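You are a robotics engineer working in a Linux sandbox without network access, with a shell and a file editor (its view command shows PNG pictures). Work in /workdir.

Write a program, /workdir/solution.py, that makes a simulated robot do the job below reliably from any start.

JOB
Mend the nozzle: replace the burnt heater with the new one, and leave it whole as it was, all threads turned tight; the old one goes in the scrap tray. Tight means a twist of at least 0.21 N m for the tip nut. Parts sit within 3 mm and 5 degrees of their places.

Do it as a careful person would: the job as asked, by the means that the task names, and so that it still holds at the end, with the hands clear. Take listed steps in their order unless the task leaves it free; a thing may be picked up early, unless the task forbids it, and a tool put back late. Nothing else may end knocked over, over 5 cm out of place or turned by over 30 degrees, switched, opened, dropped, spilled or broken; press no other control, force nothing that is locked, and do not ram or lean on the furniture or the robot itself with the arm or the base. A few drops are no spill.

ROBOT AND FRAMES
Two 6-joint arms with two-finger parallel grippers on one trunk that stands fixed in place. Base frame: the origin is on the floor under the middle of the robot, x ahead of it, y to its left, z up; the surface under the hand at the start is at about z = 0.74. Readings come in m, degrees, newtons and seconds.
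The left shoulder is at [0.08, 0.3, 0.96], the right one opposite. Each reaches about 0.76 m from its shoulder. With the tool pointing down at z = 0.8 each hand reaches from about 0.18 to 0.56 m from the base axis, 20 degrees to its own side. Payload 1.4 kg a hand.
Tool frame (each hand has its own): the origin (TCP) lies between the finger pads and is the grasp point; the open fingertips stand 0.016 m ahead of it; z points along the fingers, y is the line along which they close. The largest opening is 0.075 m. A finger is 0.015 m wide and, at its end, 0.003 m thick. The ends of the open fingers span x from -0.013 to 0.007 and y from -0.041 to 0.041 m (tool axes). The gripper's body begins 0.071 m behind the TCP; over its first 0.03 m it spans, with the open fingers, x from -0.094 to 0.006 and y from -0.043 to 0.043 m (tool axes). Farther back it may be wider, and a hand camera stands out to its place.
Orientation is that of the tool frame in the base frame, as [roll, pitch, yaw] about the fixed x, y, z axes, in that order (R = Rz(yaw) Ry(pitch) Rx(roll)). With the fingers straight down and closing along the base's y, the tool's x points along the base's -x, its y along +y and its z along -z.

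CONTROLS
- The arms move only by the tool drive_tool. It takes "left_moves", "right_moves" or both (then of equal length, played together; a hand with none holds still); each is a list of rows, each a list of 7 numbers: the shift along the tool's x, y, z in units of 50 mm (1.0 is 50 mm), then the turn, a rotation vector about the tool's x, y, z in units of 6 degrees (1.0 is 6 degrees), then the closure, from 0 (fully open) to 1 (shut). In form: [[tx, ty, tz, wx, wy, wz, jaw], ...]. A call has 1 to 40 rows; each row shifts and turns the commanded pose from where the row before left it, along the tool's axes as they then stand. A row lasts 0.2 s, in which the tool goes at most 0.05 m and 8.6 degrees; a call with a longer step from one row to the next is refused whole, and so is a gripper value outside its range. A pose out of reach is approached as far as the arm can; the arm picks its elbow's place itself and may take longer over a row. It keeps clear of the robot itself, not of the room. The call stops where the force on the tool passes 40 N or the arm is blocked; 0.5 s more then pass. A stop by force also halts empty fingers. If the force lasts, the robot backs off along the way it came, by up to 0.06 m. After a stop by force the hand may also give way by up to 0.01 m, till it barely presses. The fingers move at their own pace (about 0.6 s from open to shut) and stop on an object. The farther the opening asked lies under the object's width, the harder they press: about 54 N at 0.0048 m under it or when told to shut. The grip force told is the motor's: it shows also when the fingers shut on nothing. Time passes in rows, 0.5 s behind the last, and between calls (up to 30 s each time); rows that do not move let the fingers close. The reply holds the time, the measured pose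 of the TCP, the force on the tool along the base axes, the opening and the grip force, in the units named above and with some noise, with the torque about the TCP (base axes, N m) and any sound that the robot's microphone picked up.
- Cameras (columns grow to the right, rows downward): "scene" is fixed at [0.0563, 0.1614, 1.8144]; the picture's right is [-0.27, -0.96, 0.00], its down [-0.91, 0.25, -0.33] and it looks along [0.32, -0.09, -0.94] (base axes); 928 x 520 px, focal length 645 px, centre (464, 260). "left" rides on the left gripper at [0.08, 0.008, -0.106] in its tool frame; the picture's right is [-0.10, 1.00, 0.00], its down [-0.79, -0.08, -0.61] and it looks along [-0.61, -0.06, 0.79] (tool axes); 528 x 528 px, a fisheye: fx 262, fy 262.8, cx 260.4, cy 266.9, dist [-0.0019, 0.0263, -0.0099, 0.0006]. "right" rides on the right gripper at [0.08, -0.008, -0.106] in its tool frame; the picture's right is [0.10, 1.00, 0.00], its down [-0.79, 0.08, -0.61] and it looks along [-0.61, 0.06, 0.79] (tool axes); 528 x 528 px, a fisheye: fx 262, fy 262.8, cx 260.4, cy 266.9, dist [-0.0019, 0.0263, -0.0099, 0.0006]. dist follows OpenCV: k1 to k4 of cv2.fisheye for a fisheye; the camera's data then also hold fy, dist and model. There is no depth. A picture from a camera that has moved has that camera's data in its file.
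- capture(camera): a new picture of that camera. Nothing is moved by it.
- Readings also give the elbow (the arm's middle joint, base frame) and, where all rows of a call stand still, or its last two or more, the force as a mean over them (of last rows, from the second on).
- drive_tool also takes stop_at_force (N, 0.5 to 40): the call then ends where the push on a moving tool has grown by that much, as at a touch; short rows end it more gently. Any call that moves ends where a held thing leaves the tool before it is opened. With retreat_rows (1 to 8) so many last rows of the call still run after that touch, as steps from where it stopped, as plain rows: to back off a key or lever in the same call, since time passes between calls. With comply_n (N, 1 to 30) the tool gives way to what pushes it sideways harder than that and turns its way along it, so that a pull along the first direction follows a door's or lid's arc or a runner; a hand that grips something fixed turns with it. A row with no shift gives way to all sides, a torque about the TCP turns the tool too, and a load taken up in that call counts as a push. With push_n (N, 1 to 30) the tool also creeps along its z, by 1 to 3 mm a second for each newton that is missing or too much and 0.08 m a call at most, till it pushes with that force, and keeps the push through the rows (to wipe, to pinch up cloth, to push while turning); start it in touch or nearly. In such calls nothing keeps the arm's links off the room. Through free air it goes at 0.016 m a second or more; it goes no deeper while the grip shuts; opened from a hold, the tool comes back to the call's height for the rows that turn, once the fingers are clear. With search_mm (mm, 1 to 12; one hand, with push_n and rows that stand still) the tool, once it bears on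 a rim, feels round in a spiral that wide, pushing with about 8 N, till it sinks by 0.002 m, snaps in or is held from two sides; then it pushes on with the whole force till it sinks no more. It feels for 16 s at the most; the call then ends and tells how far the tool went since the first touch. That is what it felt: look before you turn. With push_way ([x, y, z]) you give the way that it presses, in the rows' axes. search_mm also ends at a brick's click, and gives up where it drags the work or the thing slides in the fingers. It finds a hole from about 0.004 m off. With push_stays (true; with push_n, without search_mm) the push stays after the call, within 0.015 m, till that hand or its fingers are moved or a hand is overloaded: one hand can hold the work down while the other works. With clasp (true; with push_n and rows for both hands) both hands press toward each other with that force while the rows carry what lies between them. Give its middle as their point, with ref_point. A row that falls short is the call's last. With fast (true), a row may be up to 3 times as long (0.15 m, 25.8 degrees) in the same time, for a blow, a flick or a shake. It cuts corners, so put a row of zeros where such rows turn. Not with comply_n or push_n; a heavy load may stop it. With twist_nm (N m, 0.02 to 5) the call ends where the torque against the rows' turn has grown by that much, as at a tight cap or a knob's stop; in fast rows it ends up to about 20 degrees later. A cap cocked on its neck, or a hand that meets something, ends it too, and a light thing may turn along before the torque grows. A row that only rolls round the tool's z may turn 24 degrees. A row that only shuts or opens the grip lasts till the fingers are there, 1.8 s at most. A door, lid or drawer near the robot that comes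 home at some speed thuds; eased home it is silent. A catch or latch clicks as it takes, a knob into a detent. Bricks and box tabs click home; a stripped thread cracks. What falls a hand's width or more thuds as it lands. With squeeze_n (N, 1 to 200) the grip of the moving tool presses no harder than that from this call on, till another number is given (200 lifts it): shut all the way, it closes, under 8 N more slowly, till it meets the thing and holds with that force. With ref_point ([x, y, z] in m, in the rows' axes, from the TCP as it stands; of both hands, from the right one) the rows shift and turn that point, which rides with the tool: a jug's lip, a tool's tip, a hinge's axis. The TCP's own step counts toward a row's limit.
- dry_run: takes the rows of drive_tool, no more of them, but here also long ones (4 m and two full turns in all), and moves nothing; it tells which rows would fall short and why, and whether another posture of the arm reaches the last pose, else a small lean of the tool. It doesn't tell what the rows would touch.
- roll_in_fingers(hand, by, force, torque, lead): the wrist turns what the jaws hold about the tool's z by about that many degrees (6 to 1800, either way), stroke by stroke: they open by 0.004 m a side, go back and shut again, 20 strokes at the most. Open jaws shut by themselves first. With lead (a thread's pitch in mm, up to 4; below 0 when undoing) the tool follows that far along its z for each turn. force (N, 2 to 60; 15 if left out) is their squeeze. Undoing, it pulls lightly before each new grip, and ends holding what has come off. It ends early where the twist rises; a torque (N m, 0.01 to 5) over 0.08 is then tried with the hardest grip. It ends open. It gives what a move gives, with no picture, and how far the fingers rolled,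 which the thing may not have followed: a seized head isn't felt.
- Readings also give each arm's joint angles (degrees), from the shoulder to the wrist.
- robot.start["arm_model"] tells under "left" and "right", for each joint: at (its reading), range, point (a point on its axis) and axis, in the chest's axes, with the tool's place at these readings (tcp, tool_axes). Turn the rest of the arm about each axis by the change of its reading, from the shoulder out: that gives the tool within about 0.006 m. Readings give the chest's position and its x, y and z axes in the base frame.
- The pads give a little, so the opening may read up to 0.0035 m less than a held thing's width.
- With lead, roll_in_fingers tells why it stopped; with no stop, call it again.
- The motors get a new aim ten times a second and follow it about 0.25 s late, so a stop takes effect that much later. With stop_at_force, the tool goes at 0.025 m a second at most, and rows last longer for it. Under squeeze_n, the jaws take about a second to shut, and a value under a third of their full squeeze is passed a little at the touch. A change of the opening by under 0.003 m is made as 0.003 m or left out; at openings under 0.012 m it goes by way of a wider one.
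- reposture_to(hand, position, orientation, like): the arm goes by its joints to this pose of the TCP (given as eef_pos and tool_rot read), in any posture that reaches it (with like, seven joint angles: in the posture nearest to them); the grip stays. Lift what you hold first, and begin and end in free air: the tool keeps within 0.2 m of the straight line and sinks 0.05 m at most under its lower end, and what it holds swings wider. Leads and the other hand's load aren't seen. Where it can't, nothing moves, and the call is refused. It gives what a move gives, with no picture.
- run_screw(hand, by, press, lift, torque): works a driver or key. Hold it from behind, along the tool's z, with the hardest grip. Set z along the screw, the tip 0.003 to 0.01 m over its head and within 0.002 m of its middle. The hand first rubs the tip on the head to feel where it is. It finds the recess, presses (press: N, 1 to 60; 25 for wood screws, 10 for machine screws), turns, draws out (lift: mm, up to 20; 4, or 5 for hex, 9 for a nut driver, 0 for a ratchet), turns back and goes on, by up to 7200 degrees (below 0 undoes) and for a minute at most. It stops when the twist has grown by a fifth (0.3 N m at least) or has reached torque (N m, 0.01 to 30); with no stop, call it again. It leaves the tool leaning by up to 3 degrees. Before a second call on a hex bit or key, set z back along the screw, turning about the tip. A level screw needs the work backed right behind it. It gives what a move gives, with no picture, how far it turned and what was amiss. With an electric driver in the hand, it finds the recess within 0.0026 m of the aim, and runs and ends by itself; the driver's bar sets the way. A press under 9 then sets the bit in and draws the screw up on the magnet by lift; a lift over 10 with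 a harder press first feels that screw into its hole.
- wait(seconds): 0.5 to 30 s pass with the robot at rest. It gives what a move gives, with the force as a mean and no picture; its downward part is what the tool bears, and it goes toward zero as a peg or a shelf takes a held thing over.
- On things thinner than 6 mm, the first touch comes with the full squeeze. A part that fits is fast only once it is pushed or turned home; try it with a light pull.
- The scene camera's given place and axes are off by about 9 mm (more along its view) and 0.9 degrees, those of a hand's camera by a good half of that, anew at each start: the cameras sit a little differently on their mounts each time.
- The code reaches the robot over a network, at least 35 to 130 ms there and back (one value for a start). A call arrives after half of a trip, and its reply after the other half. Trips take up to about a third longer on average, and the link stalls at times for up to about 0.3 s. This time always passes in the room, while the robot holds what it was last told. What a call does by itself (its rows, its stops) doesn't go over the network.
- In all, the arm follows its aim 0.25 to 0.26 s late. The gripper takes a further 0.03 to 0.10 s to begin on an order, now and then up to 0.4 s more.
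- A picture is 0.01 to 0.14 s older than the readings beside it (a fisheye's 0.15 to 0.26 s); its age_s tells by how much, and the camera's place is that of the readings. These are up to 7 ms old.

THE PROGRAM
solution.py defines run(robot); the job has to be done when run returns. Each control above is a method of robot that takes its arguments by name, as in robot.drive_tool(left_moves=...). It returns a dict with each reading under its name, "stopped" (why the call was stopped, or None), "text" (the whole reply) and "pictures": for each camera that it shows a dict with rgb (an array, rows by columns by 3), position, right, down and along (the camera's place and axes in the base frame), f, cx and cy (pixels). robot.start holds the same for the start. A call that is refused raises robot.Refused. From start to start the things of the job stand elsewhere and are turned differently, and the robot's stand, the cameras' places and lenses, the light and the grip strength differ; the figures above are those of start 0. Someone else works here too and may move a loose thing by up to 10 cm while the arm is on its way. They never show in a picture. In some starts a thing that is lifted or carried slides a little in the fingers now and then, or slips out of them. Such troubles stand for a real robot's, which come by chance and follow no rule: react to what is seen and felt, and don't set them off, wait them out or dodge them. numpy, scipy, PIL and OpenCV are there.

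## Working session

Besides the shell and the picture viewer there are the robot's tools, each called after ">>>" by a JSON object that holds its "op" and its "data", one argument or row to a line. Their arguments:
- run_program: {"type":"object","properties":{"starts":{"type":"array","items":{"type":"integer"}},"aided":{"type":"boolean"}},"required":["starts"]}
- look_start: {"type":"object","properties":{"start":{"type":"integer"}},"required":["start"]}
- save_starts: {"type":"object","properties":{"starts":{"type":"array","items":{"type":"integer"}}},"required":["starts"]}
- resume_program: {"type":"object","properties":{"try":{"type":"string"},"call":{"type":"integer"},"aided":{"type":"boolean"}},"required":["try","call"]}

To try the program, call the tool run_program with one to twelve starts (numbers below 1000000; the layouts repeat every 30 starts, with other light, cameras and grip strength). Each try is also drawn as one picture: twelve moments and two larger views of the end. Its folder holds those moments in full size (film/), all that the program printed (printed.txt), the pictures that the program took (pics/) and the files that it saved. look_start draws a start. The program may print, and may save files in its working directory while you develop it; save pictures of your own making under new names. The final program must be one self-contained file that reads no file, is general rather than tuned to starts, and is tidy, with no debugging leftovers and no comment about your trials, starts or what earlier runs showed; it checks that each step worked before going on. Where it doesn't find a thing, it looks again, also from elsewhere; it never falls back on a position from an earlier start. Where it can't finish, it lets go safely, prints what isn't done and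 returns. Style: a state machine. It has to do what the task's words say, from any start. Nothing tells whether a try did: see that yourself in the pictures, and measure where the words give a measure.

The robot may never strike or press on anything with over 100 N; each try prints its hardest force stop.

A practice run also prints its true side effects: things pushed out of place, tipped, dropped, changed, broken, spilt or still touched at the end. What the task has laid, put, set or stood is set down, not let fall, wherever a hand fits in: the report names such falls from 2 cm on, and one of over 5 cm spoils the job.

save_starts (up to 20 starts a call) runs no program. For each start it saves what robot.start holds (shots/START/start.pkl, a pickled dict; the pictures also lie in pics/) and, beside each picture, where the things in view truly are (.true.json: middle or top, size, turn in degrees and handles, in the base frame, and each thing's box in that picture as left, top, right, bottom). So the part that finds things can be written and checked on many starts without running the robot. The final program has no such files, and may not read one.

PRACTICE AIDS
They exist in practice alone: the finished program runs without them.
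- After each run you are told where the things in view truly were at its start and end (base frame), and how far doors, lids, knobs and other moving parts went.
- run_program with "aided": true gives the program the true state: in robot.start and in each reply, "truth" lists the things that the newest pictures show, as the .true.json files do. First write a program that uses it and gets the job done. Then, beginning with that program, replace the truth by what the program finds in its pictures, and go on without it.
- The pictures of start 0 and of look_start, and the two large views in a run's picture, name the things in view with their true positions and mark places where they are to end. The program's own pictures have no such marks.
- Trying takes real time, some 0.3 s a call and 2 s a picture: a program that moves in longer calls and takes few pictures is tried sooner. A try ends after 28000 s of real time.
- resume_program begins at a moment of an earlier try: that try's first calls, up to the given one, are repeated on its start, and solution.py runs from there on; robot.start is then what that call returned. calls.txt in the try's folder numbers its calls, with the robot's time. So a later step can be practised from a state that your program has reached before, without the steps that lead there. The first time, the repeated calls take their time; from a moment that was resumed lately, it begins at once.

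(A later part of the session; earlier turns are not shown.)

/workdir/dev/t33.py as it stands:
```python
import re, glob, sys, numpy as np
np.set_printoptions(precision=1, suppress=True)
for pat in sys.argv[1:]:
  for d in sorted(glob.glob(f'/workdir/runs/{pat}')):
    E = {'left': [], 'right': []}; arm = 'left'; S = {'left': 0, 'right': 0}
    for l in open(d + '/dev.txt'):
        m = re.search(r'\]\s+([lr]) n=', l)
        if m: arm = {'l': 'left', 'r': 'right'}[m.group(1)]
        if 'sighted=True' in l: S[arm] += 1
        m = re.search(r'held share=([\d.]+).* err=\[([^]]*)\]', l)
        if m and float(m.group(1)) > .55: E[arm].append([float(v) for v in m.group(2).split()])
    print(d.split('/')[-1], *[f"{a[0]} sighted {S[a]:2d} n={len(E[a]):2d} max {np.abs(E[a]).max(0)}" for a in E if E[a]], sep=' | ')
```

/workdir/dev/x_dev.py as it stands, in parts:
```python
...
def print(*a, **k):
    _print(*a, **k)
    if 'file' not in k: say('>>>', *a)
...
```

>>> {"op": "run_program", "data": {
  "starts": [33,30,42,43,44,45,46,47,48,49,50,51],
  "aided": true
}}

```text
start 33: the program ran to its end; ended at 1188 s after 846 calls; force stops 0; side effects: none; picture: runs/045_start33/film.png
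truly, at the start (base frame, m): new heater middle [0.646, -0.066, 0.768], turned 50.0 degrees; shield tube middle [0.48, 0.1, 0.823], turned -90.0 degrees; insulating ring middle [0.48, 0.1, 0.853], turned -90.0 degrees; tip nut middle [0.48, 0.1, 0.865], turned -90.0 degrees; tip cap middle [0.48, 0.1, 0.881], turned -90.0 degrees; burnt heater middle [0.48, 0.1, 0.817], turned -90.0 degrees; scrap top [0.5, -0.18, 0.744], turned -90.0 degrees; scrap tray middle [0.5, -0.18, 0.754], turned -90.0 degrees; leaflet middle [0.675, 0.215, 0.873], turned -93.0 degrees; core middle [0.249, 0.08, 0.764], turned -78.0 degrees
truly, at the end (base frame, m): new heater middle [0.48, 0.1, 0.817], turned 91.0 degrees; shield tube middle [0.48, 0.1, 0.823], turned -91.0 degrees; insulating ring middle [0.48, 0.1, 0.853], turned -93.0 degrees; tip nut middle [0.48, 0.1, 0.865], turned -82.0 degrees; tip cap middle [0.48, 0.1, 0.881], turned -90.0 degrees; burnt heater middle [0.504, -0.186, 0.771], turned -142.0 degrees; scrap top [0.5, -0.18, 0.744], turned -90.0 degrees; scrap tray middle [0.5, -0.18, 0.754], turned -90.0 degrees; leaflet middle [0.675, 0.215, 0.873], turned -93.0 degrees; core middle [0.249, 0.08, 0.764], turned -78.0 degrees
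The nozzle is mended.
end wind_up clock 1187.8 calls 846

start 30: the program ran to its end; ended at 1129 s after 805 calls; force stops 0; side effects: none; picture: runs/045_start30/film.png
truly, at the start (base frame, m): new heater middle [0.28, -0.023, 0.768], turned -23.0 degrees; shield tube middle [0.48, 0.1, 0.823], turned -90.0 degrees; insulating ring middle [0.48, 0.1, 0.853], turned -90.0 degrees; tip nut middle [0.48, 0.1, 0.865], turned -90.0 degrees; tip cap middle [0.48, 0.1, 0.881], turned -90.0 degrees; burnt heater middle [0.48, 0.1, 0.817], turned -90.0 degrees; scrap top [0.5, -0.18, 0.744], turned -90.0 degrees; scrap tray middle [0.5, -0.18, 0.754], turned -90.0 degrees; core middle [0.249, 0.08, 0.764], turned -78.0 degrees; leaflet middle [0.758, 0.129, 0.873], turned -99.0 degrees
truly, at the end (base frame, m): new heater middle [0.48, 0.1, 0.817], turned 17.0 degrees; shield tube middle [0.479, 0.1, 0.823], turned -81.0 degrees; insulating ring middle [0.48, 0.1, 0.853], turned -92.0 degrees; tip nut middle [0.48, 0.1, 0.865], turned -77.0 degrees; tip cap middle [0.48, 0.1, 0.881], turned -90.0 degrees; burnt heater middle [0.505, -0.183, 0.771], turned -142.0 degrees; scrap top [0.5, -0.18, 0.744], turned -90.0 degrees; scrap tray middle [0.5, -0.18, 0.754], turned -90.0 degrees; core middle [0.249, 0.08, 0.764], turned -78.0 degrees
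The nozzle is mended.
end wind_up clock 1129.4 calls 805

start 42: the program ran to its end; ended at 1084 s after 761 calls; force stops 0; side effects: none; picture: runs/045_start42/film.png
truly, at the start (base frame, m): new heater middle [0.529, -0.037, 0.768], turned 79.0 degrees; shield tube middle [0.48, 0.15, 0.823], turned -90.0 degrees; insulating ring middle [0.48, 0.15, 0.853], turned -90.0 degrees; tip nut middle [0.48, 0.15, 0.865], turned -90.0 degrees; tip cap middle [0.48, 0.15, 0.881], turned -90.0 degrees; burnt heater middle [0.48, 0.15, 0.817], turned -90.0 degrees; scrap top [0.405, -0.031, 0.744], turned -85.0 degrees; core middle [0.249, 0.13, 0.764], turned -78.0 degrees; scrap tray middle [0.405, -0.031, 0.754], turned -85.0 degrees; leaflet middle [0.752, 0.092, 0.873], turned -83.0 degrees
truly, at the end (base frame, m): new heater middle [0.48, 0.15, 0.817], turned 90.0 degrees; shield tube middle [0.48, 0.15, 0.823], turned -92.0 degrees; insulating ring middle [0.48, 0.15, 0.853], turned -93.0 degrees; tip nut middle [0.48, 0.15, 0.865], turned -73.0 degrees; tip cap middle [0.48, 0.15, 0.881], turned -91.0 degrees; burnt heater middle [0.407, -0.029, 0.771], turned -94.0 degrees; scrap top [0.405, -0.031, 0.744], turned -85.0 degrees; core middle [0.249, 0.13, 0.764], turned -78.0 degrees
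The nozzle is mended.
end wind_up clock 1083.8 calls 761

start 43: the program ran to its end; ended at 1047 s after 787 calls; force stops 0; side effects: none; picture: runs/045_start43/film.png
truly, at the start (base frame, m): new heater middle [0.4, -0.076, 0.768], turned 45.0 degrees; shield tube middle [0.48, 0.1, 0.823], turned -90.0 degrees; insulating ring middle [0.48, 0.1, 0.853], turned -90.0 degrees; tip nut middle [0.48, 0.1, 0.865], turned -90.0 degrees; tip cap middle [0.48, 0.1, 0.881], turned -90.0 degrees; burnt heater middle [0.48, 0.1, 0.817], turned -90.0 degrees; scrap top [0.538, -0.054, 0.744], turned 166.0 degrees; core middle [0.249, 0.08, 0.764], turned -78.0 degrees; scrap tray middle [0.538, -0.054, 0.754], turned 166.0 degrees; leaflet middle [0.75, 0.056, 0.873], turned -86.0 degrees
truly, at the end (base frame, m): shield tube middle [0.48, 0.1, 0.823], turned -92.0 degrees; insulating ring middle [0.48, 0.1, 0.853], turned -91.0 degrees; tip nut middle [0.48, 0.1, 0.865], turned -76.0 degrees; tip cap middle [0.48, 0.1, 0.881], turned -90.0 degrees; burnt heater middle [0.524, -0.04, 0.771], turned -99.0 degrees; scrap top [0.538, -0.054, 0.744], turned 166.0 degrees; core middle [0.249, 0.08, 0.764], turned -78.0 degrees
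The nozzle is mended.
end wind_up clock 1047.3 calls 787

start 44: the program ran to its end; ended at 1181 s after 843 calls; force stops 0; side effects: none; picture: runs/045_start44/film.png
truly, at the start (base frame, m): new heater middle [0.381, 0.079, 0.768], turned 6.0 degrees; shield tube middle [0.48, 0.05, 0.823], turned -90.0 degrees; insulating ring middle [0.48, 0.05, 0.853], turned -90.0 degrees; tip nut middle [0.48, 0.05, 0.865], turned -90.0 degrees; tip cap middle [0.48, 0.05, 0.881], turned -90.0 degrees; burnt heater middle [0.48, 0.05, 0.817], turned -90.0 degrees; scrap top [0.5, -0.23, 0.744], turned -90.0 degrees; scrap tray middle [0.5, -0.23, 0.754], turned -90.0 degrees; core middle [0.249, 0.03, 0.764], turned -78.0 degrees
truly, at the end (base frame, m): new heater middle [0.48, 0.05, 0.817], turned 1.0 degrees; shield tube middle [0.48, 0.05, 0.823], turned -90.0 degrees; insulating ring middle [0.48, 0.05, 0.853], turned -91.0 degrees; tip nut middle [0.48, 0.05, 0.865], turned -80.0 degrees; tip cap middle [0.48, 0.05, 0.881], turned -89.0 degrees; burnt heater middle [0.498, -0.234, 0.771], turned -143.0 degrees; scrap top [0.5, -0.23, 0.744], turned -90.0 degrees; scrap tray middle [0.5, -0.23, 0.754], turned -90.0 degrees; core middle [0.249, 0.03, 0.764], turned -78.0 degrees
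The nozzle is mended.
end wind_up clock 1180.7 calls 843

start 45: the program ran to its end; ended at 1014 s after 747 calls; force stops 0; side effects: none; picture: runs/045_start45/film.png
truly, at the start (base frame, m): new heater middle [0.377, -0.042, 0.768], turned 63.0 degrees; shield tube middle [0.48, 0.1, 0.823], turned -90.0 degrees; insulating ring middle [0.48, 0.1, 0.853], turned -90.0 degrees; tip nut middle [0.48, 0.1, 0.865], turned -90.0 degrees; tip cap middle [0.48, 0.1, 0.881], turned -90.0 degrees; burnt heater middle [0.48, 0.1, 0.817], turned -90.0 degrees; scrap top [0.541, -0.103, 0.744], turned 11.0 degrees; scrap tray middle [0.541, -0.103, 0.754], turned 11.0 degrees; core middle [0.249, 0.08, 0.764], turned -78.0 degrees
truly, at the end (base frame, m): shield tube middle [0.48, 0.1, 0.823], turned -92.0 degrees; insulating ring middle [0.48, 0.1, 0.853], turned -92.0 degrees; tip nut middle [0.48, 0.1, 0.865], turned -80.0 degrees; tip cap middle [0.48, 0.1, 0.881], turned -90.0 degrees; burnt heater middle [0.524, -0.1, 0.771], turned -105.0 degrees; scrap top [0.541, -0.103, 0.744], turned 11.0 degrees; core middle [0.249, 0.08, 0.764], turned -78.0 degrees
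The nozzle is mended.
end wind_up clock 1014.2 calls 747

start 46: the program ran to its end; ended at 1075 s after 774 calls; force stops 0; side effects: none; picture: runs/045_start46/film.png
truly, at the start (base frame, m): new heater middle [0.514, -0.023, 0.768], turned 121.0 degrees; shield tube middle [0.48, 0.1, 0.823], turned -90.0 degrees; insulating ring middle [0.48, 0.1, 0.853], turned -90.0 degrees; tip nut middle [0.48, 0.1, 0.865], turned -90.0 degrees; tip cap middle [0.48, 0.1, 0.881], turned -90.0 degrees; burnt heater middle [0.48, 0.1, 0.817], turned -90.0 degrees; scrap top [0.504, -0.142, 0.744], turned -2.0 degrees; scrap tray middle [0.504, -0.142, 0.754], turned -2.0 degrees; core middle [0.249, 0.08, 0.764], turned -78.0 degrees
truly, at the end (base frame, m): new heater middle [0.48, 0.1, 0.817], turned 131.0 degrees; shield tube middle [0.48, 0.1, 0.823], turned -92.0 degrees; insulating ring middle [0.48, 0.1, 0.853], turned -43.0 degrees; tip nut middle [0.48, 0.1, 0.865], turned -78.0 degrees; tip cap middle [0.48, 0.1, 0.881], turned -101.0 degrees; burnt heater middle [0.486, -0.133, 0.771], turned -110.0 degrees; scrap top [0.504, -0.142, 0.744], turned -2.0 degrees; scrap tray middle [0.504, -0.142, 0.754], turned -2.0 degrees; core middle [0.249, 0.08, 0.764], turned -78.0 degrees
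Trouble: the tip cap has left the fingers.
Trouble: the shield tube has left the fingers.
The nozzle is mended.
end wind_up clock 1074.6 calls 774

start 47: the program ran to its end; ended at 1070 s after 759 calls; force stops 0; side effects: none; picture: runs/045_start47/film.png
truly, at the start (base frame, m): new heater middle [0.545, 0.012, 0.768], turned -159.0 degrees; shield tube middle [0.48, 0.1, 0.823], turned -90.0 degrees; insulating ring middle [0.48, 0.1, 0.853], turned -90.0 degrees; tip nut middle [0.48, 0.1, 0.865], turned -90.0 degrees; tip cap middle [0.48, 0.1, 0.881], turned -90.0 degrees; burnt heater middle [0.48, 0.1, 0.817], turned -90.0 degrees; scrap top [0.395, -0.087, 0.744], turned 85.0 degrees; scrap tray middle [0.395, -0.087, 0.754], turned 85.0 degrees; core middle [0.249, 0.08, 0.764], turned -78.0 degrees; leaflet middle [0.757, 0.121, 0.873], turned -74.0 degrees
truly, at the end (base frame, m): new heater middle [0.48, 0.1, 0.817], turned -164.0 degrees; shield tube middle [0.48, 0.1, 0.823], turned -92.0 degrees; insulating ring middle [0.48, 0.1, 0.853], turned -93.0 degrees; tip nut middle [0.48, 0.1, 0.865], turned -76.0 degrees; tip cap middle [0.48, 0.1, 0.881], turned -90.0 degrees; burnt heater middle [0.395, -0.086, 0.771], turned -105.0 degrees; scrap top [0.395, -0.087, 0.744], turned 85.0 degrees; core middle [0.249, 0.08, 0.764], turned -78.0 degrees; scrap tray middle [0.395, -0.087, 0.754], turned 85.0 degrees
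The nozzle is mended.
end wind_up clock 1070.0 calls 759

start 48: the program ran to its end; ended at 1121 s after 795 calls; force stops 0; side effects: none; picture: runs/045_start48/film.png
truly, at the start (base frame, m): new heater middle [0.382, 0.139, 0.768], turned -144.0 degrees; shield tube middle [0.48, 0.1, 0.823], turned -90.0 degrees; insulating ring middle [0.48, 0.1, 0.853], turned -90.0 degrees; tip nut middle [0.48, 0.1, 0.865], turned -90.0 degrees; tip cap middle [0.48, 0.1, 0.881], turned -90.0 degrees; burnt heater middle [0.48, 0.1, 0.817], turned -90.0 degrees; scrap top [0.5, -0.18, 0.744], turned -90.0 degrees; scrap tray middle [0.5, -0.18, 0.754], turned -90.0 degrees; core middle [0.249, 0.08, 0.764], turned -78.0 degrees; leaflet middle [0.694, 0.062, 0.873], turned -86.0 degrees
truly, at the end (base frame, m): new heater middle [0.48, 0.1, 0.817], turned -142.0 degrees; shield tube middle [0.48, 0.1, 0.823], turned -101.0 degrees; insulating ring middle [0.48, 0.1, 0.853], turned -178.0 degrees; tip nut middle [0.48, 0.1, 0.865], turned -79.0 degrees; tip cap middle [0.48, 0.1, 0.881], turned -91.0 degrees; burnt heater middle [0.505, -0.185, 0.771], turned -142.0 degrees; scrap top [0.5, -0.18, 0.744], turned -90.0 degrees; scrap tray middle [0.5, -0.18, 0.754], turned -90.0 degrees; core middle [0.249, 0.08, 0.764], turned -78.0 degrees
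The nozzle is mended.
end wind_up clock 1121.0 calls 795

start 49: the program ran to its end; ended at 1031 s after 755 calls; force stops 0; side effects: none; picture: runs/045_start49/film.png
truly, at the start (base frame, m): new heater middle [0.546, 0.021, 0.768], turned -6.0 degrees; shield tube middle [0.48, 0.1, 0.823], turned -90.0 degrees; insulating ring middle [0.48, 0.1, 0.853], turned -90.0 degrees; tip nut middle [0.48, 0.1, 0.865], turned -90.0 degrees; tip cap middle [0.48, 0.1, 0.881], turned -90.0 degrees; burnt heater middle [0.48, 0.1, 0.817], turned -90.0 degrees; scrap top [0.463, -0.149, 0.744], turned 112.0 degrees; scrap tray middle [0.463, -0.149, 0.754], turned 112.0 degrees; core middle [0.249, 0.08, 0.764], turned -78.0 degrees; leaflet middle [0.729, 0.08, 0.873], turned -87.0 degrees
truly, at the end (base frame, m): new heater middle [0.48, 0.1, 0.817], turned -23.0 degrees; shield tube middle [0.48, 0.1, 0.823], turned -92.0 degrees; insulating ring middle [0.48, 0.1, 0.853], turned -92.0 degrees; tip nut middle [0.48, 0.1, 0.865], turned -79.0 degrees; tip cap middle [0.48, 0.1, 0.881], turned -90.0 degrees; burnt heater middle [0.448, -0.135, 0.771], turned -114.0 degrees; scrap top [0.463, -0.149, 0.744], turned 112.0 degrees; scrap tray middle [0.463, -0.149, 0.754], turned 112.0 degrees; core middle [0.249, 0.08, 0.764], turned -78.0 degrees
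The nozzle is mended.
end wind_up clock 1030.6 calls 755

start 50: the program ran to its end; ended at 1140 s after 813 calls; force stops 0; side effects: none; picture: runs/045_start50/film.png
truly, at the start (base frame, m): new heater middle [0.576, 0.125, 0.768], turned 112.0 degrees; shield tube middle [0.48, 0.05, 0.823], turned -90.0 degrees; insulating ring middle [0.48, 0.05, 0.853], turned -90.0 degrees; tip nut middle [0.48, 0.05, 0.865], turned -90.0 degrees; tip cap middle [0.48, 0.05, 0.881], turned -90.0 degrees; burnt heater middle [0.48, 0.05, 0.817], turned -90.0 degrees; scrap top [0.458, -0.128, 0.744], turned -6.0 degrees; scrap tray middle [0.458, -0.128, 0.754], turned -6.0 degrees; core middle [0.249, 0.03, 0.764], turned -78.0 degrees; leaflet middle [0.777, 0.132, 0.873], turned -102.0 degrees
truly, at the end (base frame, m): new heater middle [0.48, 0.05, 0.817], turned 99.0 degrees; shield tube middle [0.48, 0.05, 0.823], turned -100.0 degrees; insulating ring middle [0.48, 0.05, 0.853], turned -151.0 degrees; tip nut middle [0.48, 0.05, 0.865], turned -82.0 degrees; tip cap middle [0.48, 0.05, 0.881], turned -90.0 degrees; burnt heater middle [0.44, -0.118, 0.771], turned -105.0 degrees; scrap top [0.458, -0.128, 0.744], turned -6.0 degrees; scrap tray middle [0.458, -0.128, 0.754], turned -6.0 degrees; core middle [0.249, 0.03, 0.764], turned -78.0 degrees
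The nozzle is mended.
end wind_up clock 1140.4 calls 813

start 51: the program ran to its end; ended at 1168 s after 841 calls; force stops 0; side effects: none; picture: runs/045_start51/film.png
truly, at the start (base frame, m): new heater middle [0.535, -0.039, 0.768], turned -121.0 degrees; shield tube middle [0.48, 0.05, 0.823], turned -90.0 degrees; insulating ring middle [0.48, 0.05, 0.853], turned -90.0 degrees; tip nut middle [0.48, 0.05, 0.865], turned -90.0 degrees; tip cap middle [0.48, 0.05, 0.881], turned -90.0 degrees; burnt heater middle [0.48, 0.05, 0.817], turned -90.0 degrees; scrap top [0.5, -0.23, 0.744], turned -90.0 degrees; scrap tray middle [0.5, -0.23, 0.754], turned -90.0 degrees; core middle [0.249, 0.03, 0.764], turned -78.0 degrees
truly, at the end (base frame, m): new heater middle [0.48, 0.05, 0.817], turned -126.0 degrees; shield tube middle [0.48, 0.05, 0.823], turned -92.0 degrees; insulating ring middle [0.48, 0.05, 0.853], turned -94.0 degrees; tip nut middle [0.48, 0.05, 0.865], turned -82.0 degrees; tip cap middle [0.48, 0.05, 0.881], turned -90.0 degrees; burnt heater middle [0.495, -0.237, 0.771], turned -144.0 degrees; scrap top [0.5, -0.23, 0.744], turned -90.0 degrees; scrap tray middle [0.5, -0.23, 0.754], turned -90.0 degrees; core middle [0.249, 0.03, 0.764], turned -78.0 degrees
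The nozzle is mended.
end wind_up clock 1168.1 calls 841
```

```bash
cd /workdir/dev && python3 t33.py '045_*' | grep " r "; cat > t34.py <<'E'
import re, glob, sys, numpy as np
for d in sorted(glob.glob(f'/workdir/runs/{sys.argv[1]}')):
    T = open(d + '/dev.txt').read()
    s = T[T.rindex('== tighten'):]; s = s[:s.index('==', 3)]
    rows = [(float(m.group(1)), float(m.group(2).split()[5]), float(m.group(3)), float(m.group(4))) for m in re.finditer(r'hd=(\S+) lag=\[([^]]*)\].*Mz=(\S+) gap=(\S+)', s)]
    held = [r for r in rows if r[3] < 34]
    k = int(np.argmax([r[2] for r in held]))
    print(d[-7:], 'median free Mz', np.median([r[2] for r in held[:-8] if r[1] < -.15]), 'last', ' '.join(f'{r[0]:.0f}/{r[1]}/{r[2]}/{r[3]}' for r in held[k-3:k+1]))
E
python3 t34.py '045_*'
```

```text
045_start30 | l sighted 59 n=25 max [1.8 1.9 1.2] | r sighted  4 n= 2 max [3.8 2.7 3.9]
045_start33 | l sighted 64 n=25 max [1.4 1.6 1.8] | r sighted  7 n= 4 max [2.  0.7 3.6]
045_start44 | l sighted 60 n=25 max [2.9 1.9 2. ] | r sighted  6 n= 2 max [1.4 2.7 3.3]
045_start48 | l sighted 60 n=25 max [1.7 2.  1.4] | r sighted  4 n= 2 max [3.5 3.2 2. ]
045_start51 | l sighted 58 n=25 max [1.1 1.7 1.5] | r sighted  6 n= 2 max [2.7 0.5 1.3]
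start30 median free Mz 0.04 last -38/-2.2/0.31/28.5 -40/-2.5/0.33/28.5 -43/-2.8/0.4/28.5 -45/-3.5/0.49/28.5
start33 median free Mz 0.04 last -42/-3.0/0.33/28.4 -44/-3.4/0.44/28.4 -47/-3.7/0.48/28.4 -49/-4.1/0.57/28.4
start42 median free Mz 0.04 last -35/-2.8/0.31/28.0 -38/-2.9/0.37/28.0 -40/-3.4/0.45/28.3 -43/-4.1/0.53/28.3
start43 median free Mz 0.04 last -40/-2.3/0.29/28.5 -42/-2.8/0.41/28.5 -45/-3.2/0.4/28.5 -47/-3.7/0.54/28.5
start44 median free Mz 0.04 last -45/-2.3/0.28/28.5 -48/-2.6/0.34/28.5 -50/-3.3/0.42/28.5 -53/-3.6/0.49/28.5
start45 median free Mz 0.04 last -42/-2.8/0.34/28.3 -44/-3.4/0.39/28.3 -48/-3.5/0.45/28.3 -50/-3.9/0.61/28.6
start46 median free Mz 0.04 last -42/-2.8/0.34/28.6 -44/-3.5/0.39/28.6 -47/-3.6/0.46/28.6 -50/-4.3/0.58/28.6
start47 median free Mz 0.04 last -39/-2.5/0.26/28.3 -42/-2.9/0.33/28.6 -44/-3.3/0.42/28.6 -47/-3.8/0.57/28.6
start48 median free Mz 0.05 last -40/-2.5/0.3/28.1 -43/-2.9/0.38/28.1 -46/-3.2/0.43/28.1 -48/-3.9/0.56/28.1
start49 median free Mz 0.04 last -42/-3.0/0.32/28.3 -44/-3.6/0.42/28.3 -48/-3.5/0.48/28.3 -50/-4.2/0.6/28.5
start50 median free Mz 0.04 last -47/-2.6/0.28/28.4 -50/-2.7/0.38/28.4 -52/-3.3/0.44/28.4 -55/-3.8/0.51/28.4
start51 median free Mz 0.03 last -46/-2.3/0.31/28.3 -48/-2.7/0.32/28.3 -51/-3.1/0.44/28.3 -53/-3.6/0.49/28.3
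```

>>> {"op": "run_program", "data": {
  "starts": [52,53,54,55,56,57,58,59,61,62,63,64],
  "aided": true
}}

```text
start 52: the program ran to its end; ended at 1101 s after 850 calls; force stops 0; side effects: none; picture: runs/046_start52/film.png
truly, at the start (base frame, m): new heater middle [0.469, 0.06, 0.768], turned -126.0 degrees; shield tube middle [0.48, 0.15, 0.823], turned -90.0 degrees; insulating ring middle [0.48, 0.15, 0.853], turned -90.0 degrees; tip nut middle [0.48, 0.15, 0.865], turned -90.0 degrees; tip cap middle [0.48, 0.15, 0.881], turned -90.0 degrees; burnt heater middle [0.48, 0.15, 0.817], turned -90.0 degrees; scrap top [0.567, -0.042, 0.744], turned 88.0 degrees; core middle [0.249, 0.13, 0.764], turned -78.0 degrees; scrap tray middle [0.567, -0.042, 0.754], turned 88.0 degrees; leaflet middle [0.762, 0.278, 0.873], turned -110.0 degrees
truly, at the end (base frame, m): shield tube middle [0.48, 0.15, 0.823], turned -92.0 degrees; insulating ring middle [0.48, 0.15, 0.853], turned -93.0 degrees; tip nut middle [0.48, 0.15, 0.865], turned -71.0 degrees; tip cap middle [0.48, 0.15, 0.881], turned -74.0 degrees; burnt heater middle [0.567, -0.024, 0.771], turned -114.0 degrees; scrap top [0.567, -0.042, 0.744], turned 88.0 degrees; core middle [0.249, 0.13, 0.764], turned -78.0 degrees
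Trouble: the tip cap has left the fingers.
The nozzle is mended.
end wind_up clock 1100.6 calls 850

start 53: the program ran to its end; ended at 1203 s after 858 calls; force stops 0; side effects: none; picture: runs/046_start53/film.png
truly, at the start (base frame, m): new heater middle [0.58, 0.097, 0.768], turned 163.0 degrees; shield tube middle [0.48, 0.1, 0.823], turned -90.0 degrees; insulating ring middle [0.48, 0.1, 0.853], turned -90.0 degrees; tip nut middle [0.48, 0.1, 0.865], turned -90.0 degrees; tip cap middle [0.48, 0.1, 0.881], turned -90.0 degrees; burnt heater middle [0.48, 0.1, 0.817], turned -90.0 degrees; scrap top [0.5, -0.18, 0.744], turned -90.0 degrees; scrap tray middle [0.5, -0.18, 0.754], turned -90.0 degrees; core middle [0.249, 0.08, 0.764], turned -78.0 degrees; leaflet middle [0.804, 0.111, 0.873], turned -89.0 degrees
truly, at the end (base frame, m): new heater middle [0.48, 0.1, 0.817], turned 141.0 degrees; shield tube middle [0.479, 0.1, 0.823], turned -91.0 degrees; insulating ring middle [0.48, 0.1, 0.853], turned -93.0 degrees; tip nut middle [0.48, 0.1, 0.865], turned -81.0 degrees; tip cap middle [0.48, 0.1, 0.881], turned -90.0 degrees; burnt heater middle [0.503, -0.186, 0.771], turned -142.0 degrees; scrap top [0.5, -0.18, 0.744], turned -90.0 degrees; scrap tray middle [0.5, -0.18, 0.754], turned -90.0 degrees; core middle [0.249, 0.08, 0.764], turned -78.0 degrees
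The nozzle is mended.
end wind_up clock 1203.0 calls 858

start 54: the program ran to its end; ended at 1064 s after 788 calls; force stops 0; side effects: none; picture: runs/046_start54/film.png
truly, at the start (base frame, m): new heater middle [0.611, 0.083, 0.768], turned -76.0 degrees; shield tube middle [0.48, 0.15, 0.823], turned -90.0 degrees; insulating ring middle [0.48, 0.15, 0.853], turned -90.0 degrees; tip nut middle [0.48, 0.15, 0.865], turned -90.0 degrees; tip cap middle [0.48, 0.15, 0.881], turned -90.0 degrees; burnt heater middle [0.48, 0.15, 0.817], turned -90.0 degrees; scrap top [0.5, -0.13, 0.744], turned -90.0 degrees; scrap tray middle [0.5, -0.13, 0.754], turned -90.0 degrees; core middle [0.249, 0.13, 0.764], turned -78.0 degrees
truly, at the end (base frame, m): new heater middle [0.48, 0.15, 0.817], turned -105.0 degrees; shield tube middle [0.479, 0.15, 0.823], turned -92.0 degrees; insulating ring middle [0.48, 0.15, 0.853], turned -92.0 degrees; tip nut middle [0.48, 0.15, 0.865], turned -69.0 degrees; tip cap middle [0.48, 0.15, 0.881], turned -91.0 degrees; burnt heater middle [0.489, -0.106, 0.771], turned -117.0 degrees; scrap top [0.5, -0.13, 0.744], turned -90.0 degrees; core middle [0.249, 0.13, 0.764], turned -78.0 degrees; scrap tray middle [0.5, -0.13, 0.754], turned -90.0 degrees
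The nozzle is mended.
end wind_up clock 1063.9 calls 788

start 55: the program ran to its end; ended at 1015 s after 745 calls; force stops 0; side effects: none; picture: runs/046_start55/film.png
truly, at the start (base frame, m): new heater middle [0.608, 0.128, 0.768], turned 6.0 degrees; shield tube middle [0.48, 0.2, 0.823], turned -90.0 degrees; insulating ring middle [0.48, 0.2, 0.853], turned -90.0 degrees; tip nut middle [0.48, 0.2, 0.865], turned -90.0 degrees; tip cap middle [0.48, 0.2, 0.881], turned -90.0 degrees; burnt heater middle [0.48, 0.2, 0.817], turned -90.0 degrees; scrap top [0.546, 0.021, 0.744], turned 96.0 degrees; core middle [0.249, 0.18, 0.764], turned -78.0 degrees; scrap tray middle [0.546, 0.021, 0.754], turned 96.0 degrees; leaflet middle [0.795, 0.15, 0.873], turned -97.0 degrees
truly, at the end (base frame, m): shield tube middle [0.48, 0.2, 0.823], turned -92.0 degrees; insulating ring middle [0.48, 0.2, 0.853], turned -115.0 degrees; tip nut middle [0.48, 0.2, 0.865], turned -63.0 degrees; tip cap middle [0.48, 0.2, 0.881], turned -89.0 degrees; burnt heater middle [0.535, 0.041, 0.771], turned -106.0 degrees; scrap top [0.546, 0.021, 0.744], turned 96.0 degrees; core middle [0.249, 0.18, 0.764], turned -78.0 degrees
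The nozzle is mended.
end wind_up clock 1014.6 calls 745

start 56: the program ran to its end; ended at 1286 s after 792 calls; force stops 0; side effects: none; picture: runs/046_start56/film.png
truly, at the start (base frame, m): new heater middle [0.334, 0.174, 0.768], turned -122.0 degrees; shield tube middle [0.48, 0.2, 0.823], turned -90.0 degrees; insulating ring middle [0.48, 0.2, 0.853], turned -90.0 degrees; tip nut middle [0.48, 0.2, 0.865], turned -90.0 degrees; tip cap middle [0.48, 0.2, 0.881], turned -90.0 degrees; burnt heater middle [0.48, 0.2, 0.817], turned -90.0 degrees; scrap top [0.481, -0.011, 0.744], turned 97.0 degrees; core middle [0.249, 0.18, 0.764], turned -78.0 degrees; scrap tray middle [0.481, -0.011, 0.754], turned 97.0 degrees; leaflet middle [0.749, 0.073, 0.873], turned -98.0 degrees
truly, at the end (base frame, m): new heater middle [0.334, 0.219, 0.755], turned -102.0 degrees; shield tube middle [0.538, 0.333, 0.765], turned -65.0 degrees; insulating ring middle [0.475, 0.377, 0.745], turned -63.0 degrees; tip nut middle [0.348, 0.304, 0.746], turned -25.0 degrees; tip cap middle [0.41, 0.34, 0.748], turned -69.0 degrees; burnt heater middle [0.48, -0.008, 0.771], turned -103.0 degrees; scrap top [0.481, -0.011, 0.744], turned 97.0 degrees; core middle [0.249, 0.18, 0.764], turned -78.0 degrees
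Trouble: the shield tube has left the fingers.
Trouble: the new heater has left the fingers.
Trouble: the new heater has left the fingers.
Trouble: the jaws shut to 0 mm, not on the new heater.
Trouble: the jaws shut to 0 mm, not on the new heater.
Trouble: the jaws shut to 0 mm, not on the new heater.
Trouble: the jaws shut to 0 mm, not on the new heater.
Trouble: the jaws shut to 0 mm, not on the new heater.
Trouble: the jaws shut to 0 mm, not on the new heater.
Not done: the new heater isn't fitted; the shield tube isn't fitted; the insulating ring isn't fitted; the tip nut isn't fitted; the tip cap isn't fitted; the tip nut isn't tightened.
end wind_up clock 1285.8 calls 786

start 57: the program ran to its end; ended at 1009 s after 761 calls; force stops 0; side effects: none; picture: runs/046_start57/film.png
truly, at the start (base frame, m): new heater middle [0.325, -0.081, 0.768], turned 21.0 degrees; shield tube middle [0.48, 0.05, 0.823], turned -90.0 degrees; insulating ring middle [0.48, 0.05, 0.853], turned -90.0 degrees; tip nut middle [0.48, 0.05, 0.865], turned -90.0 degrees; tip cap middle [0.48, 0.05, 0.881], turned -90.0 degrees; burnt heater middle [0.48, 0.05, 0.817], turned -90.0 degrees; scrap top [0.546, -0.096, 0.744], turned 112.0 degrees; scrap tray middle [0.546, -0.096, 0.754], turned 112.0 degrees; core middle [0.249, 0.03, 0.764], turned -78.0 degrees; leaflet middle [0.789, 0.102, 0.873], turned -75.0 degrees
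truly, at the end (base frame, m): new heater middle [0.48, 0.05, 0.817], turned 47.0 degrees; shield tube middle [0.48, 0.05, 0.823], turned -92.0 degrees; insulating ring middle [0.48, 0.05, 0.853], turned -92.0 degrees; tip nut middle [0.48, 0.05, 0.865], turned -84.0 degrees; tip cap middle [0.48, 0.05, 0.881], turned -89.0 degrees; burnt heater middle [0.53, -0.078, 0.771], turned -78.0 degrees; scrap top [0.546, -0.096, 0.744], turned 112.0 degrees; scrap tray middle [0.546, -0.096, 0.754], turned 112.0 degrees; core middle [0.249, 0.03, 0.764], turned -78.0 degrees
The nozzle is mended.
end wind_up clock 1009.2 calls 761

start 58: the program ran to its end; ended at 1195 s after 870 calls; force stops 0; side effects: none; picture: runs/046_start58/film.png
truly, at the start (base frame, m): new heater middle [0.426, 0.052, 0.768], turned 158.0 degrees; shield tube middle [0.48, 0.15, 0.823], turned -90.0 degrees; insulating ring middle [0.48, 0.15, 0.853], turned -90.0 degrees; tip nut middle [0.48, 0.15, 0.865], turned -90.0 degrees; tip cap middle [0.48, 0.15, 0.881], turned -90.0 degrees; burnt heater middle [0.48, 0.15, 0.817], turned -90.0 degrees; scrap top [0.565, -0.006, 0.744], turned 89.0 degrees; core middle [0.249, 0.13, 0.764], turned -78.0 degrees; scrap tray middle [0.565, -0.006, 0.754], turned 89.0 degrees; leaflet middle [0.787, 0.144, 0.873], turned -74.0 degrees
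truly, at the end (base frame, m): shield tube middle [0.48, 0.15, 0.823], turned -94.0 degrees; insulating ring middle [0.48, 0.15, 0.853], turned -93.0 degrees; tip nut middle [0.48, 0.15, 0.865], turned -69.0 degrees; tip cap middle [0.48, 0.15, 0.881], turned -92.0 degrees; burnt heater middle [0.559, 0.018, 0.771], turned -102.0 degrees; scrap top [0.565, -0.006, 0.744], turned 89.0 degrees; core middle [0.249, 0.13, 0.764], turned -78.0 degrees
Trouble: the tip cap has left the fingers.
Trouble: the shield tube stops 12 mm above its seat.
The nozzle is mended.
end wind_up clock 1194.8 calls 870

start 59: the program ran to its end; ended at 1093 s after 800 calls; force stops 0; side effects: none; picture: runs/046_start59/film.png
truly, at the start (base frame, m): new heater middle [0.599, 0.131, 0.768], turned -47.0 degrees; shield tube middle [0.48, 0.1, 0.823], turned -90.0 degrees; insulating ring middle [0.48, 0.1, 0.853], turned -90.0 degrees; tip nut middle [0.48, 0.1, 0.865], turned -90.0 degrees; tip cap middle [0.48, 0.1, 0.881], turned -90.0 degrees; burnt heater middle [0.48, 0.1, 0.817], turned -90.0 degrees; scrap top [0.489, -0.096, 0.744], turned 65.0 degrees; scrap tray middle [0.489, -0.096, 0.754], turned 65.0 degrees; core middle [0.249, 0.08, 0.764], turned -78.0 degrees
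truly, at the end (base frame, m): new heater middle [0.48, 0.1, 0.817], turned -46.0 degrees; shield tube middle [0.48, 0.1, 0.823], turned -92.0 degrees; insulating ring middle [0.48, 0.1, 0.853], turned -93.0 degrees; tip nut middle [0.48, 0.1, 0.865], turned -78.0 degrees; tip cap middle [0.48, 0.1, 0.881], turned -91.0 degrees; burnt heater middle [0.491, -0.097, 0.771], turned -109.0 degrees; scrap top [0.489, -0.096, 0.744], turned 65.0 degrees; core middle [0.249, 0.08, 0.764], turned -78.0 degrees; scrap tray middle [0.489, -0.096, 0.754], turned 65.0 degrees
The nozzle is mended.
end wind_up clock 1093.0 calls 800

start 61: the program ran to its end; ended at 1278 s after 924 calls; force stops 0; side effects: none; picture: runs/046_start61/film.png
truly, at the start (base frame, m): new heater middle [0.588, 0.097, 0.768], turned -61.0 degrees; shield tube middle [0.48, 0.05, 0.823], turned -90.0 degrees; insulating ring middle [0.48, 0.05, 0.853], turned -90.0 degrees; tip nut middle [0.48, 0.05, 0.865], turned -90.0 degrees; tip cap middle [0.48, 0.05, 0.881], turned -90.0 degrees; burnt heater middle [0.48, 0.05, 0.817], turned -90.0 degrees; scrap top [0.479, -0.153, 0.744], turned 106.0 degrees; scrap tray middle [0.479, -0.153, 0.754], turned 106.0 degrees; core middle [0.249, 0.03, 0.764], turned -78.0 degrees; leaflet middle [0.79, 0.117, 0.873], turned -71.0 degrees
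truly, at the end (base frame, m): new heater middle [0.48, 0.05, 0.817], turned -72.0 degrees; shield tube middle [0.48, 0.05, 0.823], turned -95.0 degrees; insulating ring middle [0.48, 0.05, 0.853], turned -94.0 degrees; tip nut middle [0.48, 0.05, 0.865], turned -84.0 degrees; tip cap middle [0.48, 0.05, 0.881], turned -90.0 degrees; burnt heater middle [0.467, -0.14, 0.771], turned 127.0 degrees; scrap top [0.479, -0.153, 0.744], turned 107.0 degrees; scrap tray middle [0.479, -0.153, 0.754], turned 107.0 degrees; core middle [0.249, 0.03, 0.764], turned -78.0 degrees
Trouble: the shield tube has left the fingers.
Trouble: the burnt heater has left the fingers.
The nozzle is mended.
end wind_up clock 1277.5 calls 924

start 62: the program ran to its end; ended at 1170 s after 872 calls; force stops 0; side effects: none; picture: runs/046_start62/film.png
truly, at the start (base frame, m): new heater middle [0.557, -0.076, 0.768], turned -3.0 degrees; shield tube middle [0.48, 0.05, 0.823], turned -90.0 degrees; insulating ring middle [0.48, 0.05, 0.853], turned -90.0 degrees; tip nut middle [0.48, 0.05, 0.865], turned -90.0 degrees; tip cap middle [0.48, 0.05, 0.881], turned -90.0 degrees; burnt heater middle [0.48, 0.05, 0.817], turned -90.0 degrees; scrap top [0.5, -0.23, 0.744], turned -90.0 degrees; scrap tray middle [0.5, -0.23, 0.754], turned -90.0 degrees; core middle [0.249, 0.03, 0.764], turned -78.0 degrees; leaflet middle [0.697, 0.001, 0.873], turned -87.0 degrees
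truly, at the end (base frame, m): new heater middle [0.48, 0.05, 0.817], turned -17.0 degrees; shield tube middle [0.48, 0.05, 0.823], turned -92.0 degrees; insulating ring middle [0.48, 0.05, 0.853], turned -87.0 degrees; tip nut middle [0.48, 0.05, 0.865], turned -96.0 degrees; tip cap middle [0.48, 0.05, 0.881], turned -90.0 degrees; burnt heater middle [0.499, -0.237, 0.771], turned -141.0 degrees; scrap top [0.5, -0.23, 0.744], turned -90.0 degrees; scrap tray middle [0.5, -0.23, 0.754], turned -90.0 degrees; core middle [0.249, 0.03, 0.764], turned -78.0 degrees
The nozzle is mended.
end wind_up clock 1169.9 calls 872

start 63: the program ran to its end; ended at 1197 s after 846 calls; force stops 0; side effects: none; picture: runs/046_start63/film.png
truly, at the start (base frame, m): new heater middle [0.646, -0.066, 0.768], turned 50.0 degrees; shield tube middle [0.48, 0.1, 0.823], turned -90.0 degrees; insulating ring middle [0.48, 0.1, 0.853], turned -90.0 degrees; tip nut middle [0.48, 0.1, 0.865], turned -90.0 degrees; tip cap middle [0.48, 0.1, 0.881], turned -90.0 degrees; burnt heater middle [0.48, 0.1, 0.817], turned -90.0 degrees; scrap top [0.5, -0.18, 0.744], turned -90.0 degrees; scrap tray middle [0.5, -0.18, 0.754], turned -90.0 degrees; leaflet middle [0.675, 0.215, 0.873], turned -93.0 degrees; core middle [0.249, 0.08, 0.764], turned -78.0 degrees
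truly, at the end (base frame, m): new heater middle [0.48, 0.1, 0.817], turned 111.0 degrees; shield tube middle [0.48, 0.1, 0.823], turned -91.0 degrees; insulating ring middle [0.48, 0.1, 0.853], turned -93.0 degrees; tip nut middle [0.48, 0.1, 0.865], turned -79.0 degrees; tip cap middle [0.48, 0.1, 0.881], turned -90.0 degrees; burnt heater middle [0.504, -0.182, 0.771], turned -143.0 degrees; scrap top [0.5, -0.18, 0.744], turned -90.0 degrees; scrap tray middle [0.5, -0.18, 0.754], turned -90.0 degrees; leaflet middle [0.675, 0.215, 0.873], turned -93.0 degrees; core middle [0.249, 0.08, 0.764], turned -78.0 degrees
The nozzle is mended.
end wind_up clock 1196.6 calls 846

start 64: the program ran to its end; ended at 1411 s after 854 calls; force stops 0; side effects: none; picture: runs/046_start64/film.png
truly, at the start (base frame, m): new heater middle [0.35, 0.079, 0.768], turned -36.0 degrees; shield tube middle [0.48, 0.1, 0.823], turned -90.0 degrees; insulating ring middle [0.48, 0.1, 0.853], turned -90.0 degrees; tip nut middle [0.48, 0.1, 0.865], turned -90.0 degrees; tip cap middle [0.48, 0.1, 0.881], turned -90.0 degrees; burnt heater middle [0.48, 0.1, 0.817], turned -90.0 degrees; scrap top [0.45, -0.123, 0.744], turned 9.0 degrees; scrap tray middle [0.45, -0.123, 0.754], turned 9.0 degrees; core middle [0.249, 0.08, 0.764], turned -78.0 degrees
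truly, at the end (base frame, m): new heater middle [0.48, 0.1, 0.817], turned -25.0 degrees; shield tube middle [0.48, 0.1, 0.823], turned -20.0 degrees; insulating ring middle [0.48, 0.1, 0.853], turned -92.0 degrees; tip nut middle [0.48, 0.1, 0.865], turned -75.0 degrees; tip cap middle [0.48, 0.1, 0.881], turned -95.0 degrees; burnt heater middle [0.427, -0.118, 0.771], turned -105.0 degrees; scrap top [0.45, -0.123, 0.744], turned 9.0 degrees; scrap tray middle [0.45, -0.123, 0.754], turned 9.0 degrees; core middle [0.249, 0.08, 0.764], turned -78.0 degrees
Trouble: the tip cap has left the fingers.
Trouble: the shield tube has left the fingers.
Trouble: the shield tube has left the fingers.
The nozzle is mended.
end wind_up clock 1411.1 calls 854
```

```bash
cd /workdir/dev && f=/workdir/runs/046_start56/dev.txt; n=$(grep -n "new heater has left" $f | head -1 | cut -d: -f1); tail -n +$((n-8)) $f | grep "==\|>>>\|lay\|spot\|on_post\|held" | sed 's/new heater/H/g; s/array//; s/ arm=/ /; s/trim=\[[^]]*\]//; s/foot_in_tool=\[[^]]*\]//' | cut -c1-190 | head -48
```

```text
[ 317  471.2]   look#38 sighted=False  held share=0.93  axis=[-0.349  0.003 -0.937] lean=1.5 foot=[-152.4  -12.1   60.6] err=[-0.5 -0.8  0.1] truetilt=1
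[ 317  471.2] == put_on part=H left stack=0 cpu=12
[ 318  473.5]    !! stopped in row 5 (left hand): the held thing left the tool; the commanded pose is now the measured one ['heard: thud', 'stopped in row 5 (left hand): the held thing left 
[ 318  473.5] >>> Trouble: the H has left the fingers.
[ 318  473.5] == recover part=H left stack=0 cpu=12
[ 321  476.5] == seek part=H left stack=0 cpu=12
[ 325  480.0]   lay H [287.9 223.3 750.4] axis=[-0.62  0.79 -0.01] err=[ 0.5 -0.4 -4.6] truetilt=90 [(0.61, 0), (0.61, 0), (0.18, 0), (0.13, 0)]
[ 325  480.0] == pick_up part=H left stack=0 cpu=14
[ 329  488.7]   spot H r=0.025 -> True [304.2 203.5 754.1] axis=[-0.62  0.78  0.  ] err=[-0.2  1.3 -0.9] truetilt=90 scores=[(0.52, 0), (0.24, 0), (0.08, 0), (0.07, 0)]
[ 332  491.6]   spot H r=0.025 -> True [303.8 203.8 754.6] axis=[-0.62  0.78  0.01] err=[-0.6  1.7 -0.1] truetilt=90 scores=[(0.48, 0), (0.16, 0), (0.1, 0), (0.06, 0)]
[ 339  499.7]   look#42 sighted=False  held share=0.75  axis=[ 0.828  0.003 -0.561] lean=89.9 foot=[-175.7   13.3   77. ] err=[0.4 2.3 0.1] truetilt=89
[ 339  499.7] == park part=H left stack=0 cpu=16
[ 342  506.9]   look#43 sighted=True  held share=0.90  axis=[ 0.815 -0.003 -0.579] lean=20.4 foot=[-106.6   23.2   64.6] err=[-0.9 -0.4 -0.6] truetilt=20
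[ 353  519.9]   spot H r=0.075 -> True [368.9 208.2 738.1] axis=[-0.    0.01  1.  ] err=[-0.6 -0.1 -2.4] truetilt=0 scores=[(0.66, 1), (0.06, 0), (0.06, 0), (0.04, 0)]
[ 353  519.9] == pick_up part=H left stack=0 cpu=16
[ 357  527.2]   spot H r=0.025 -> True [369.1 208.9 738.6] axis=[ 0.01 -0.    1.  ] err=[-0.1  0.3 -1.9] truetilt=0 scores=[(0.67, 1)]
[ 360  530.0]   spot H r=0.025 -> True [368.9 208.7 739. ] axis=[0.01 0.   1.  ] err=[-0.4  0.2 -1.5] truetilt=0 scores=[(0.56, 1)]
[ 365  537.8]    !! stopped in row 5 (left hand): the held thing left the tool; the commanded pose is now the measured one ['stopped in row 5 (left hand): the held thing left the tool; the c
[ 365  537.8] >>> Trouble: the H has left the fingers.
[ 365  537.8] == recover part=H left stack=0 cpu=17
[ 368  540.6] == seek part=H left stack=0 cpu=17
[ 372  544.9]   lay H [330.9 220.3 752.5] axis=[-0.96  0.28  0.  ] err=[ 0.7 -0.3 -2.5] truetilt=90 [(0.63, 0), (0.63, 0), (0.61, 0), (0.16, 0)]
[ 372  544.9] == pick_up part=H left stack=0 cpu=19
[ 376  554.4]   spot H r=0.025 -> True [357.2 213.1 754. ] axis=[-0.96  0.28 -0.  ] err=[ 0.6  0.3 -1.1] truetilt=90 scores=[(0.55, 0), (0.13, 0), (0.09, 0), (0.06, 0)]
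[ 379  556.7]   spot H r=0.025 -> True [357.1 213.2 754. ] axis=[-0.96  0.28  0.  ] err=[ 0.5  0.4 -1. ] truetilt=90 scores=[(0.51, 0), (0.12, 0), (0.09, 0), (0.05, 0)]
[ 394  573.8] >>> Trouble: the jaws shut to 0 mm, not on the H.
[ 394  573.8] == recover part=H left stack=0 cpu=21
[ 397  576.9] == seek part=H left stack=0 cpu=21
[ 401  582.3]   lay H [330.8 220.5 752.8] axis=[-0.95  0.3   0.01] err=[ 0.5 -0.  -2.2] truetilt=90 [(0.58, 0), (0.57, 0), (0.56, 0), (0.17, 1)]
[ 401  582.3] == pick_up part=H left stack=0 cpu=23
[ 405  592.0]   spot H r=0.025 -> True [357.1 213.6 754.1] axis=[-0.96  0.28 -0.  ] err=[ 0.4  0.8 -1. ] truetilt=90 scores=[(0.51, 0), (0.1, 0), (0.08, 0), (0.08, 0)]
[ 408  594.2]   spot H r=0.025 -> True [356.9 213.4 754.2] axis=[-0.96  0.28 -0.  ] err=[ 0.2  0.6 -0.9] truetilt=90 scores=[(0.56, 0), (0.09, 0), (0.09, 0), (0.07, 0)]
[ 423  611.3] >>> Trouble: the jaws shut to 0 mm, not on the H.
[ 423  611.3] == recover part=H left stack=0 cpu=24
[ 426  614.7] == seek part=H left stack=0 cpu=24
[ 430  619.4]   lay H [330.4 220.9 753.1] axis=[ 0.96 -0.28 -0.01] err=[ 0.2  0.4 -1.9] truetilt=90 [(0.56, 0), (0.54, 0), (0.52, 0), (0.2, 0)]
[ 433  626.9]   lay H [331.4 221.5 751. ] axis=[-0.96  0.28  0.  ] err=[ 1.2  1.  -4. ] truetilt=90 [(0.62, 0), (0.62, 0), (0.6, 0), (0.19, 0)]
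[ 433  626.9] == pick_up part=H left stack=0 cpu=28
[ 437  637.8]   spot H r=0.025 -> True [356.6 213.4 754.6] axis=[-0.96  0.29  0.  ] err=[ 0.   0.7 -0.4] truetilt=90 scores=[(0.53, 0), (0.08, 0), (0.07, 0), (0.07, 0)]
[ 440  640.2]   spot H r=0.025 -> True [356.6 213.6 754.6] axis=[-0.96  0.28  0.  ] err=[-0.   0.8 -0.4] truetilt=90 scores=[(0.54, 0), (0.09, 0), (0.07, 0), (0.06, 0)]
[ 455  657.5] >>> Trouble: the jaws shut to 0 mm, not on the H.
[ 455  657.5] == recover part=H left stack=0 cpu=30
[ 458  660.7] == seek part=H left stack=0 cpu=30
[ 480  703.8]   lay H [329.3 221.2 753. ] axis=[-0.97  0.26 -0.  ] err=[-0.9  0.7 -2. ] truetilt=90 [(0.69, 0), (0.6, 0), (0.59, 0), (0.23, 0)]
[ 486  720.2]   lay H [330.9 220.7 752.6] axis=[-0.96  0.28  0.01] err=[ 0.6  0.2 -2.4] truetilt=90 [(0.7, 0), (0.6, 0), (0.59, 0), (0.55, 0)]
[ 581  914.4] == pick_up part=H right stack=0 cpu=60
[ 582  920.8] == pick_up part=H left stack=0 cpu=61
[ 586  929.6]   spot H r=0.025 -> True [357.1 212.9 754.2] axis=[-0.96  0.28  0.  ] err=[ 0.5  0.1 -0.8] truetilt=90 scores=[(0.51, 0), (0.21, 0), (0.09, 0), (0.06, 0)]
```

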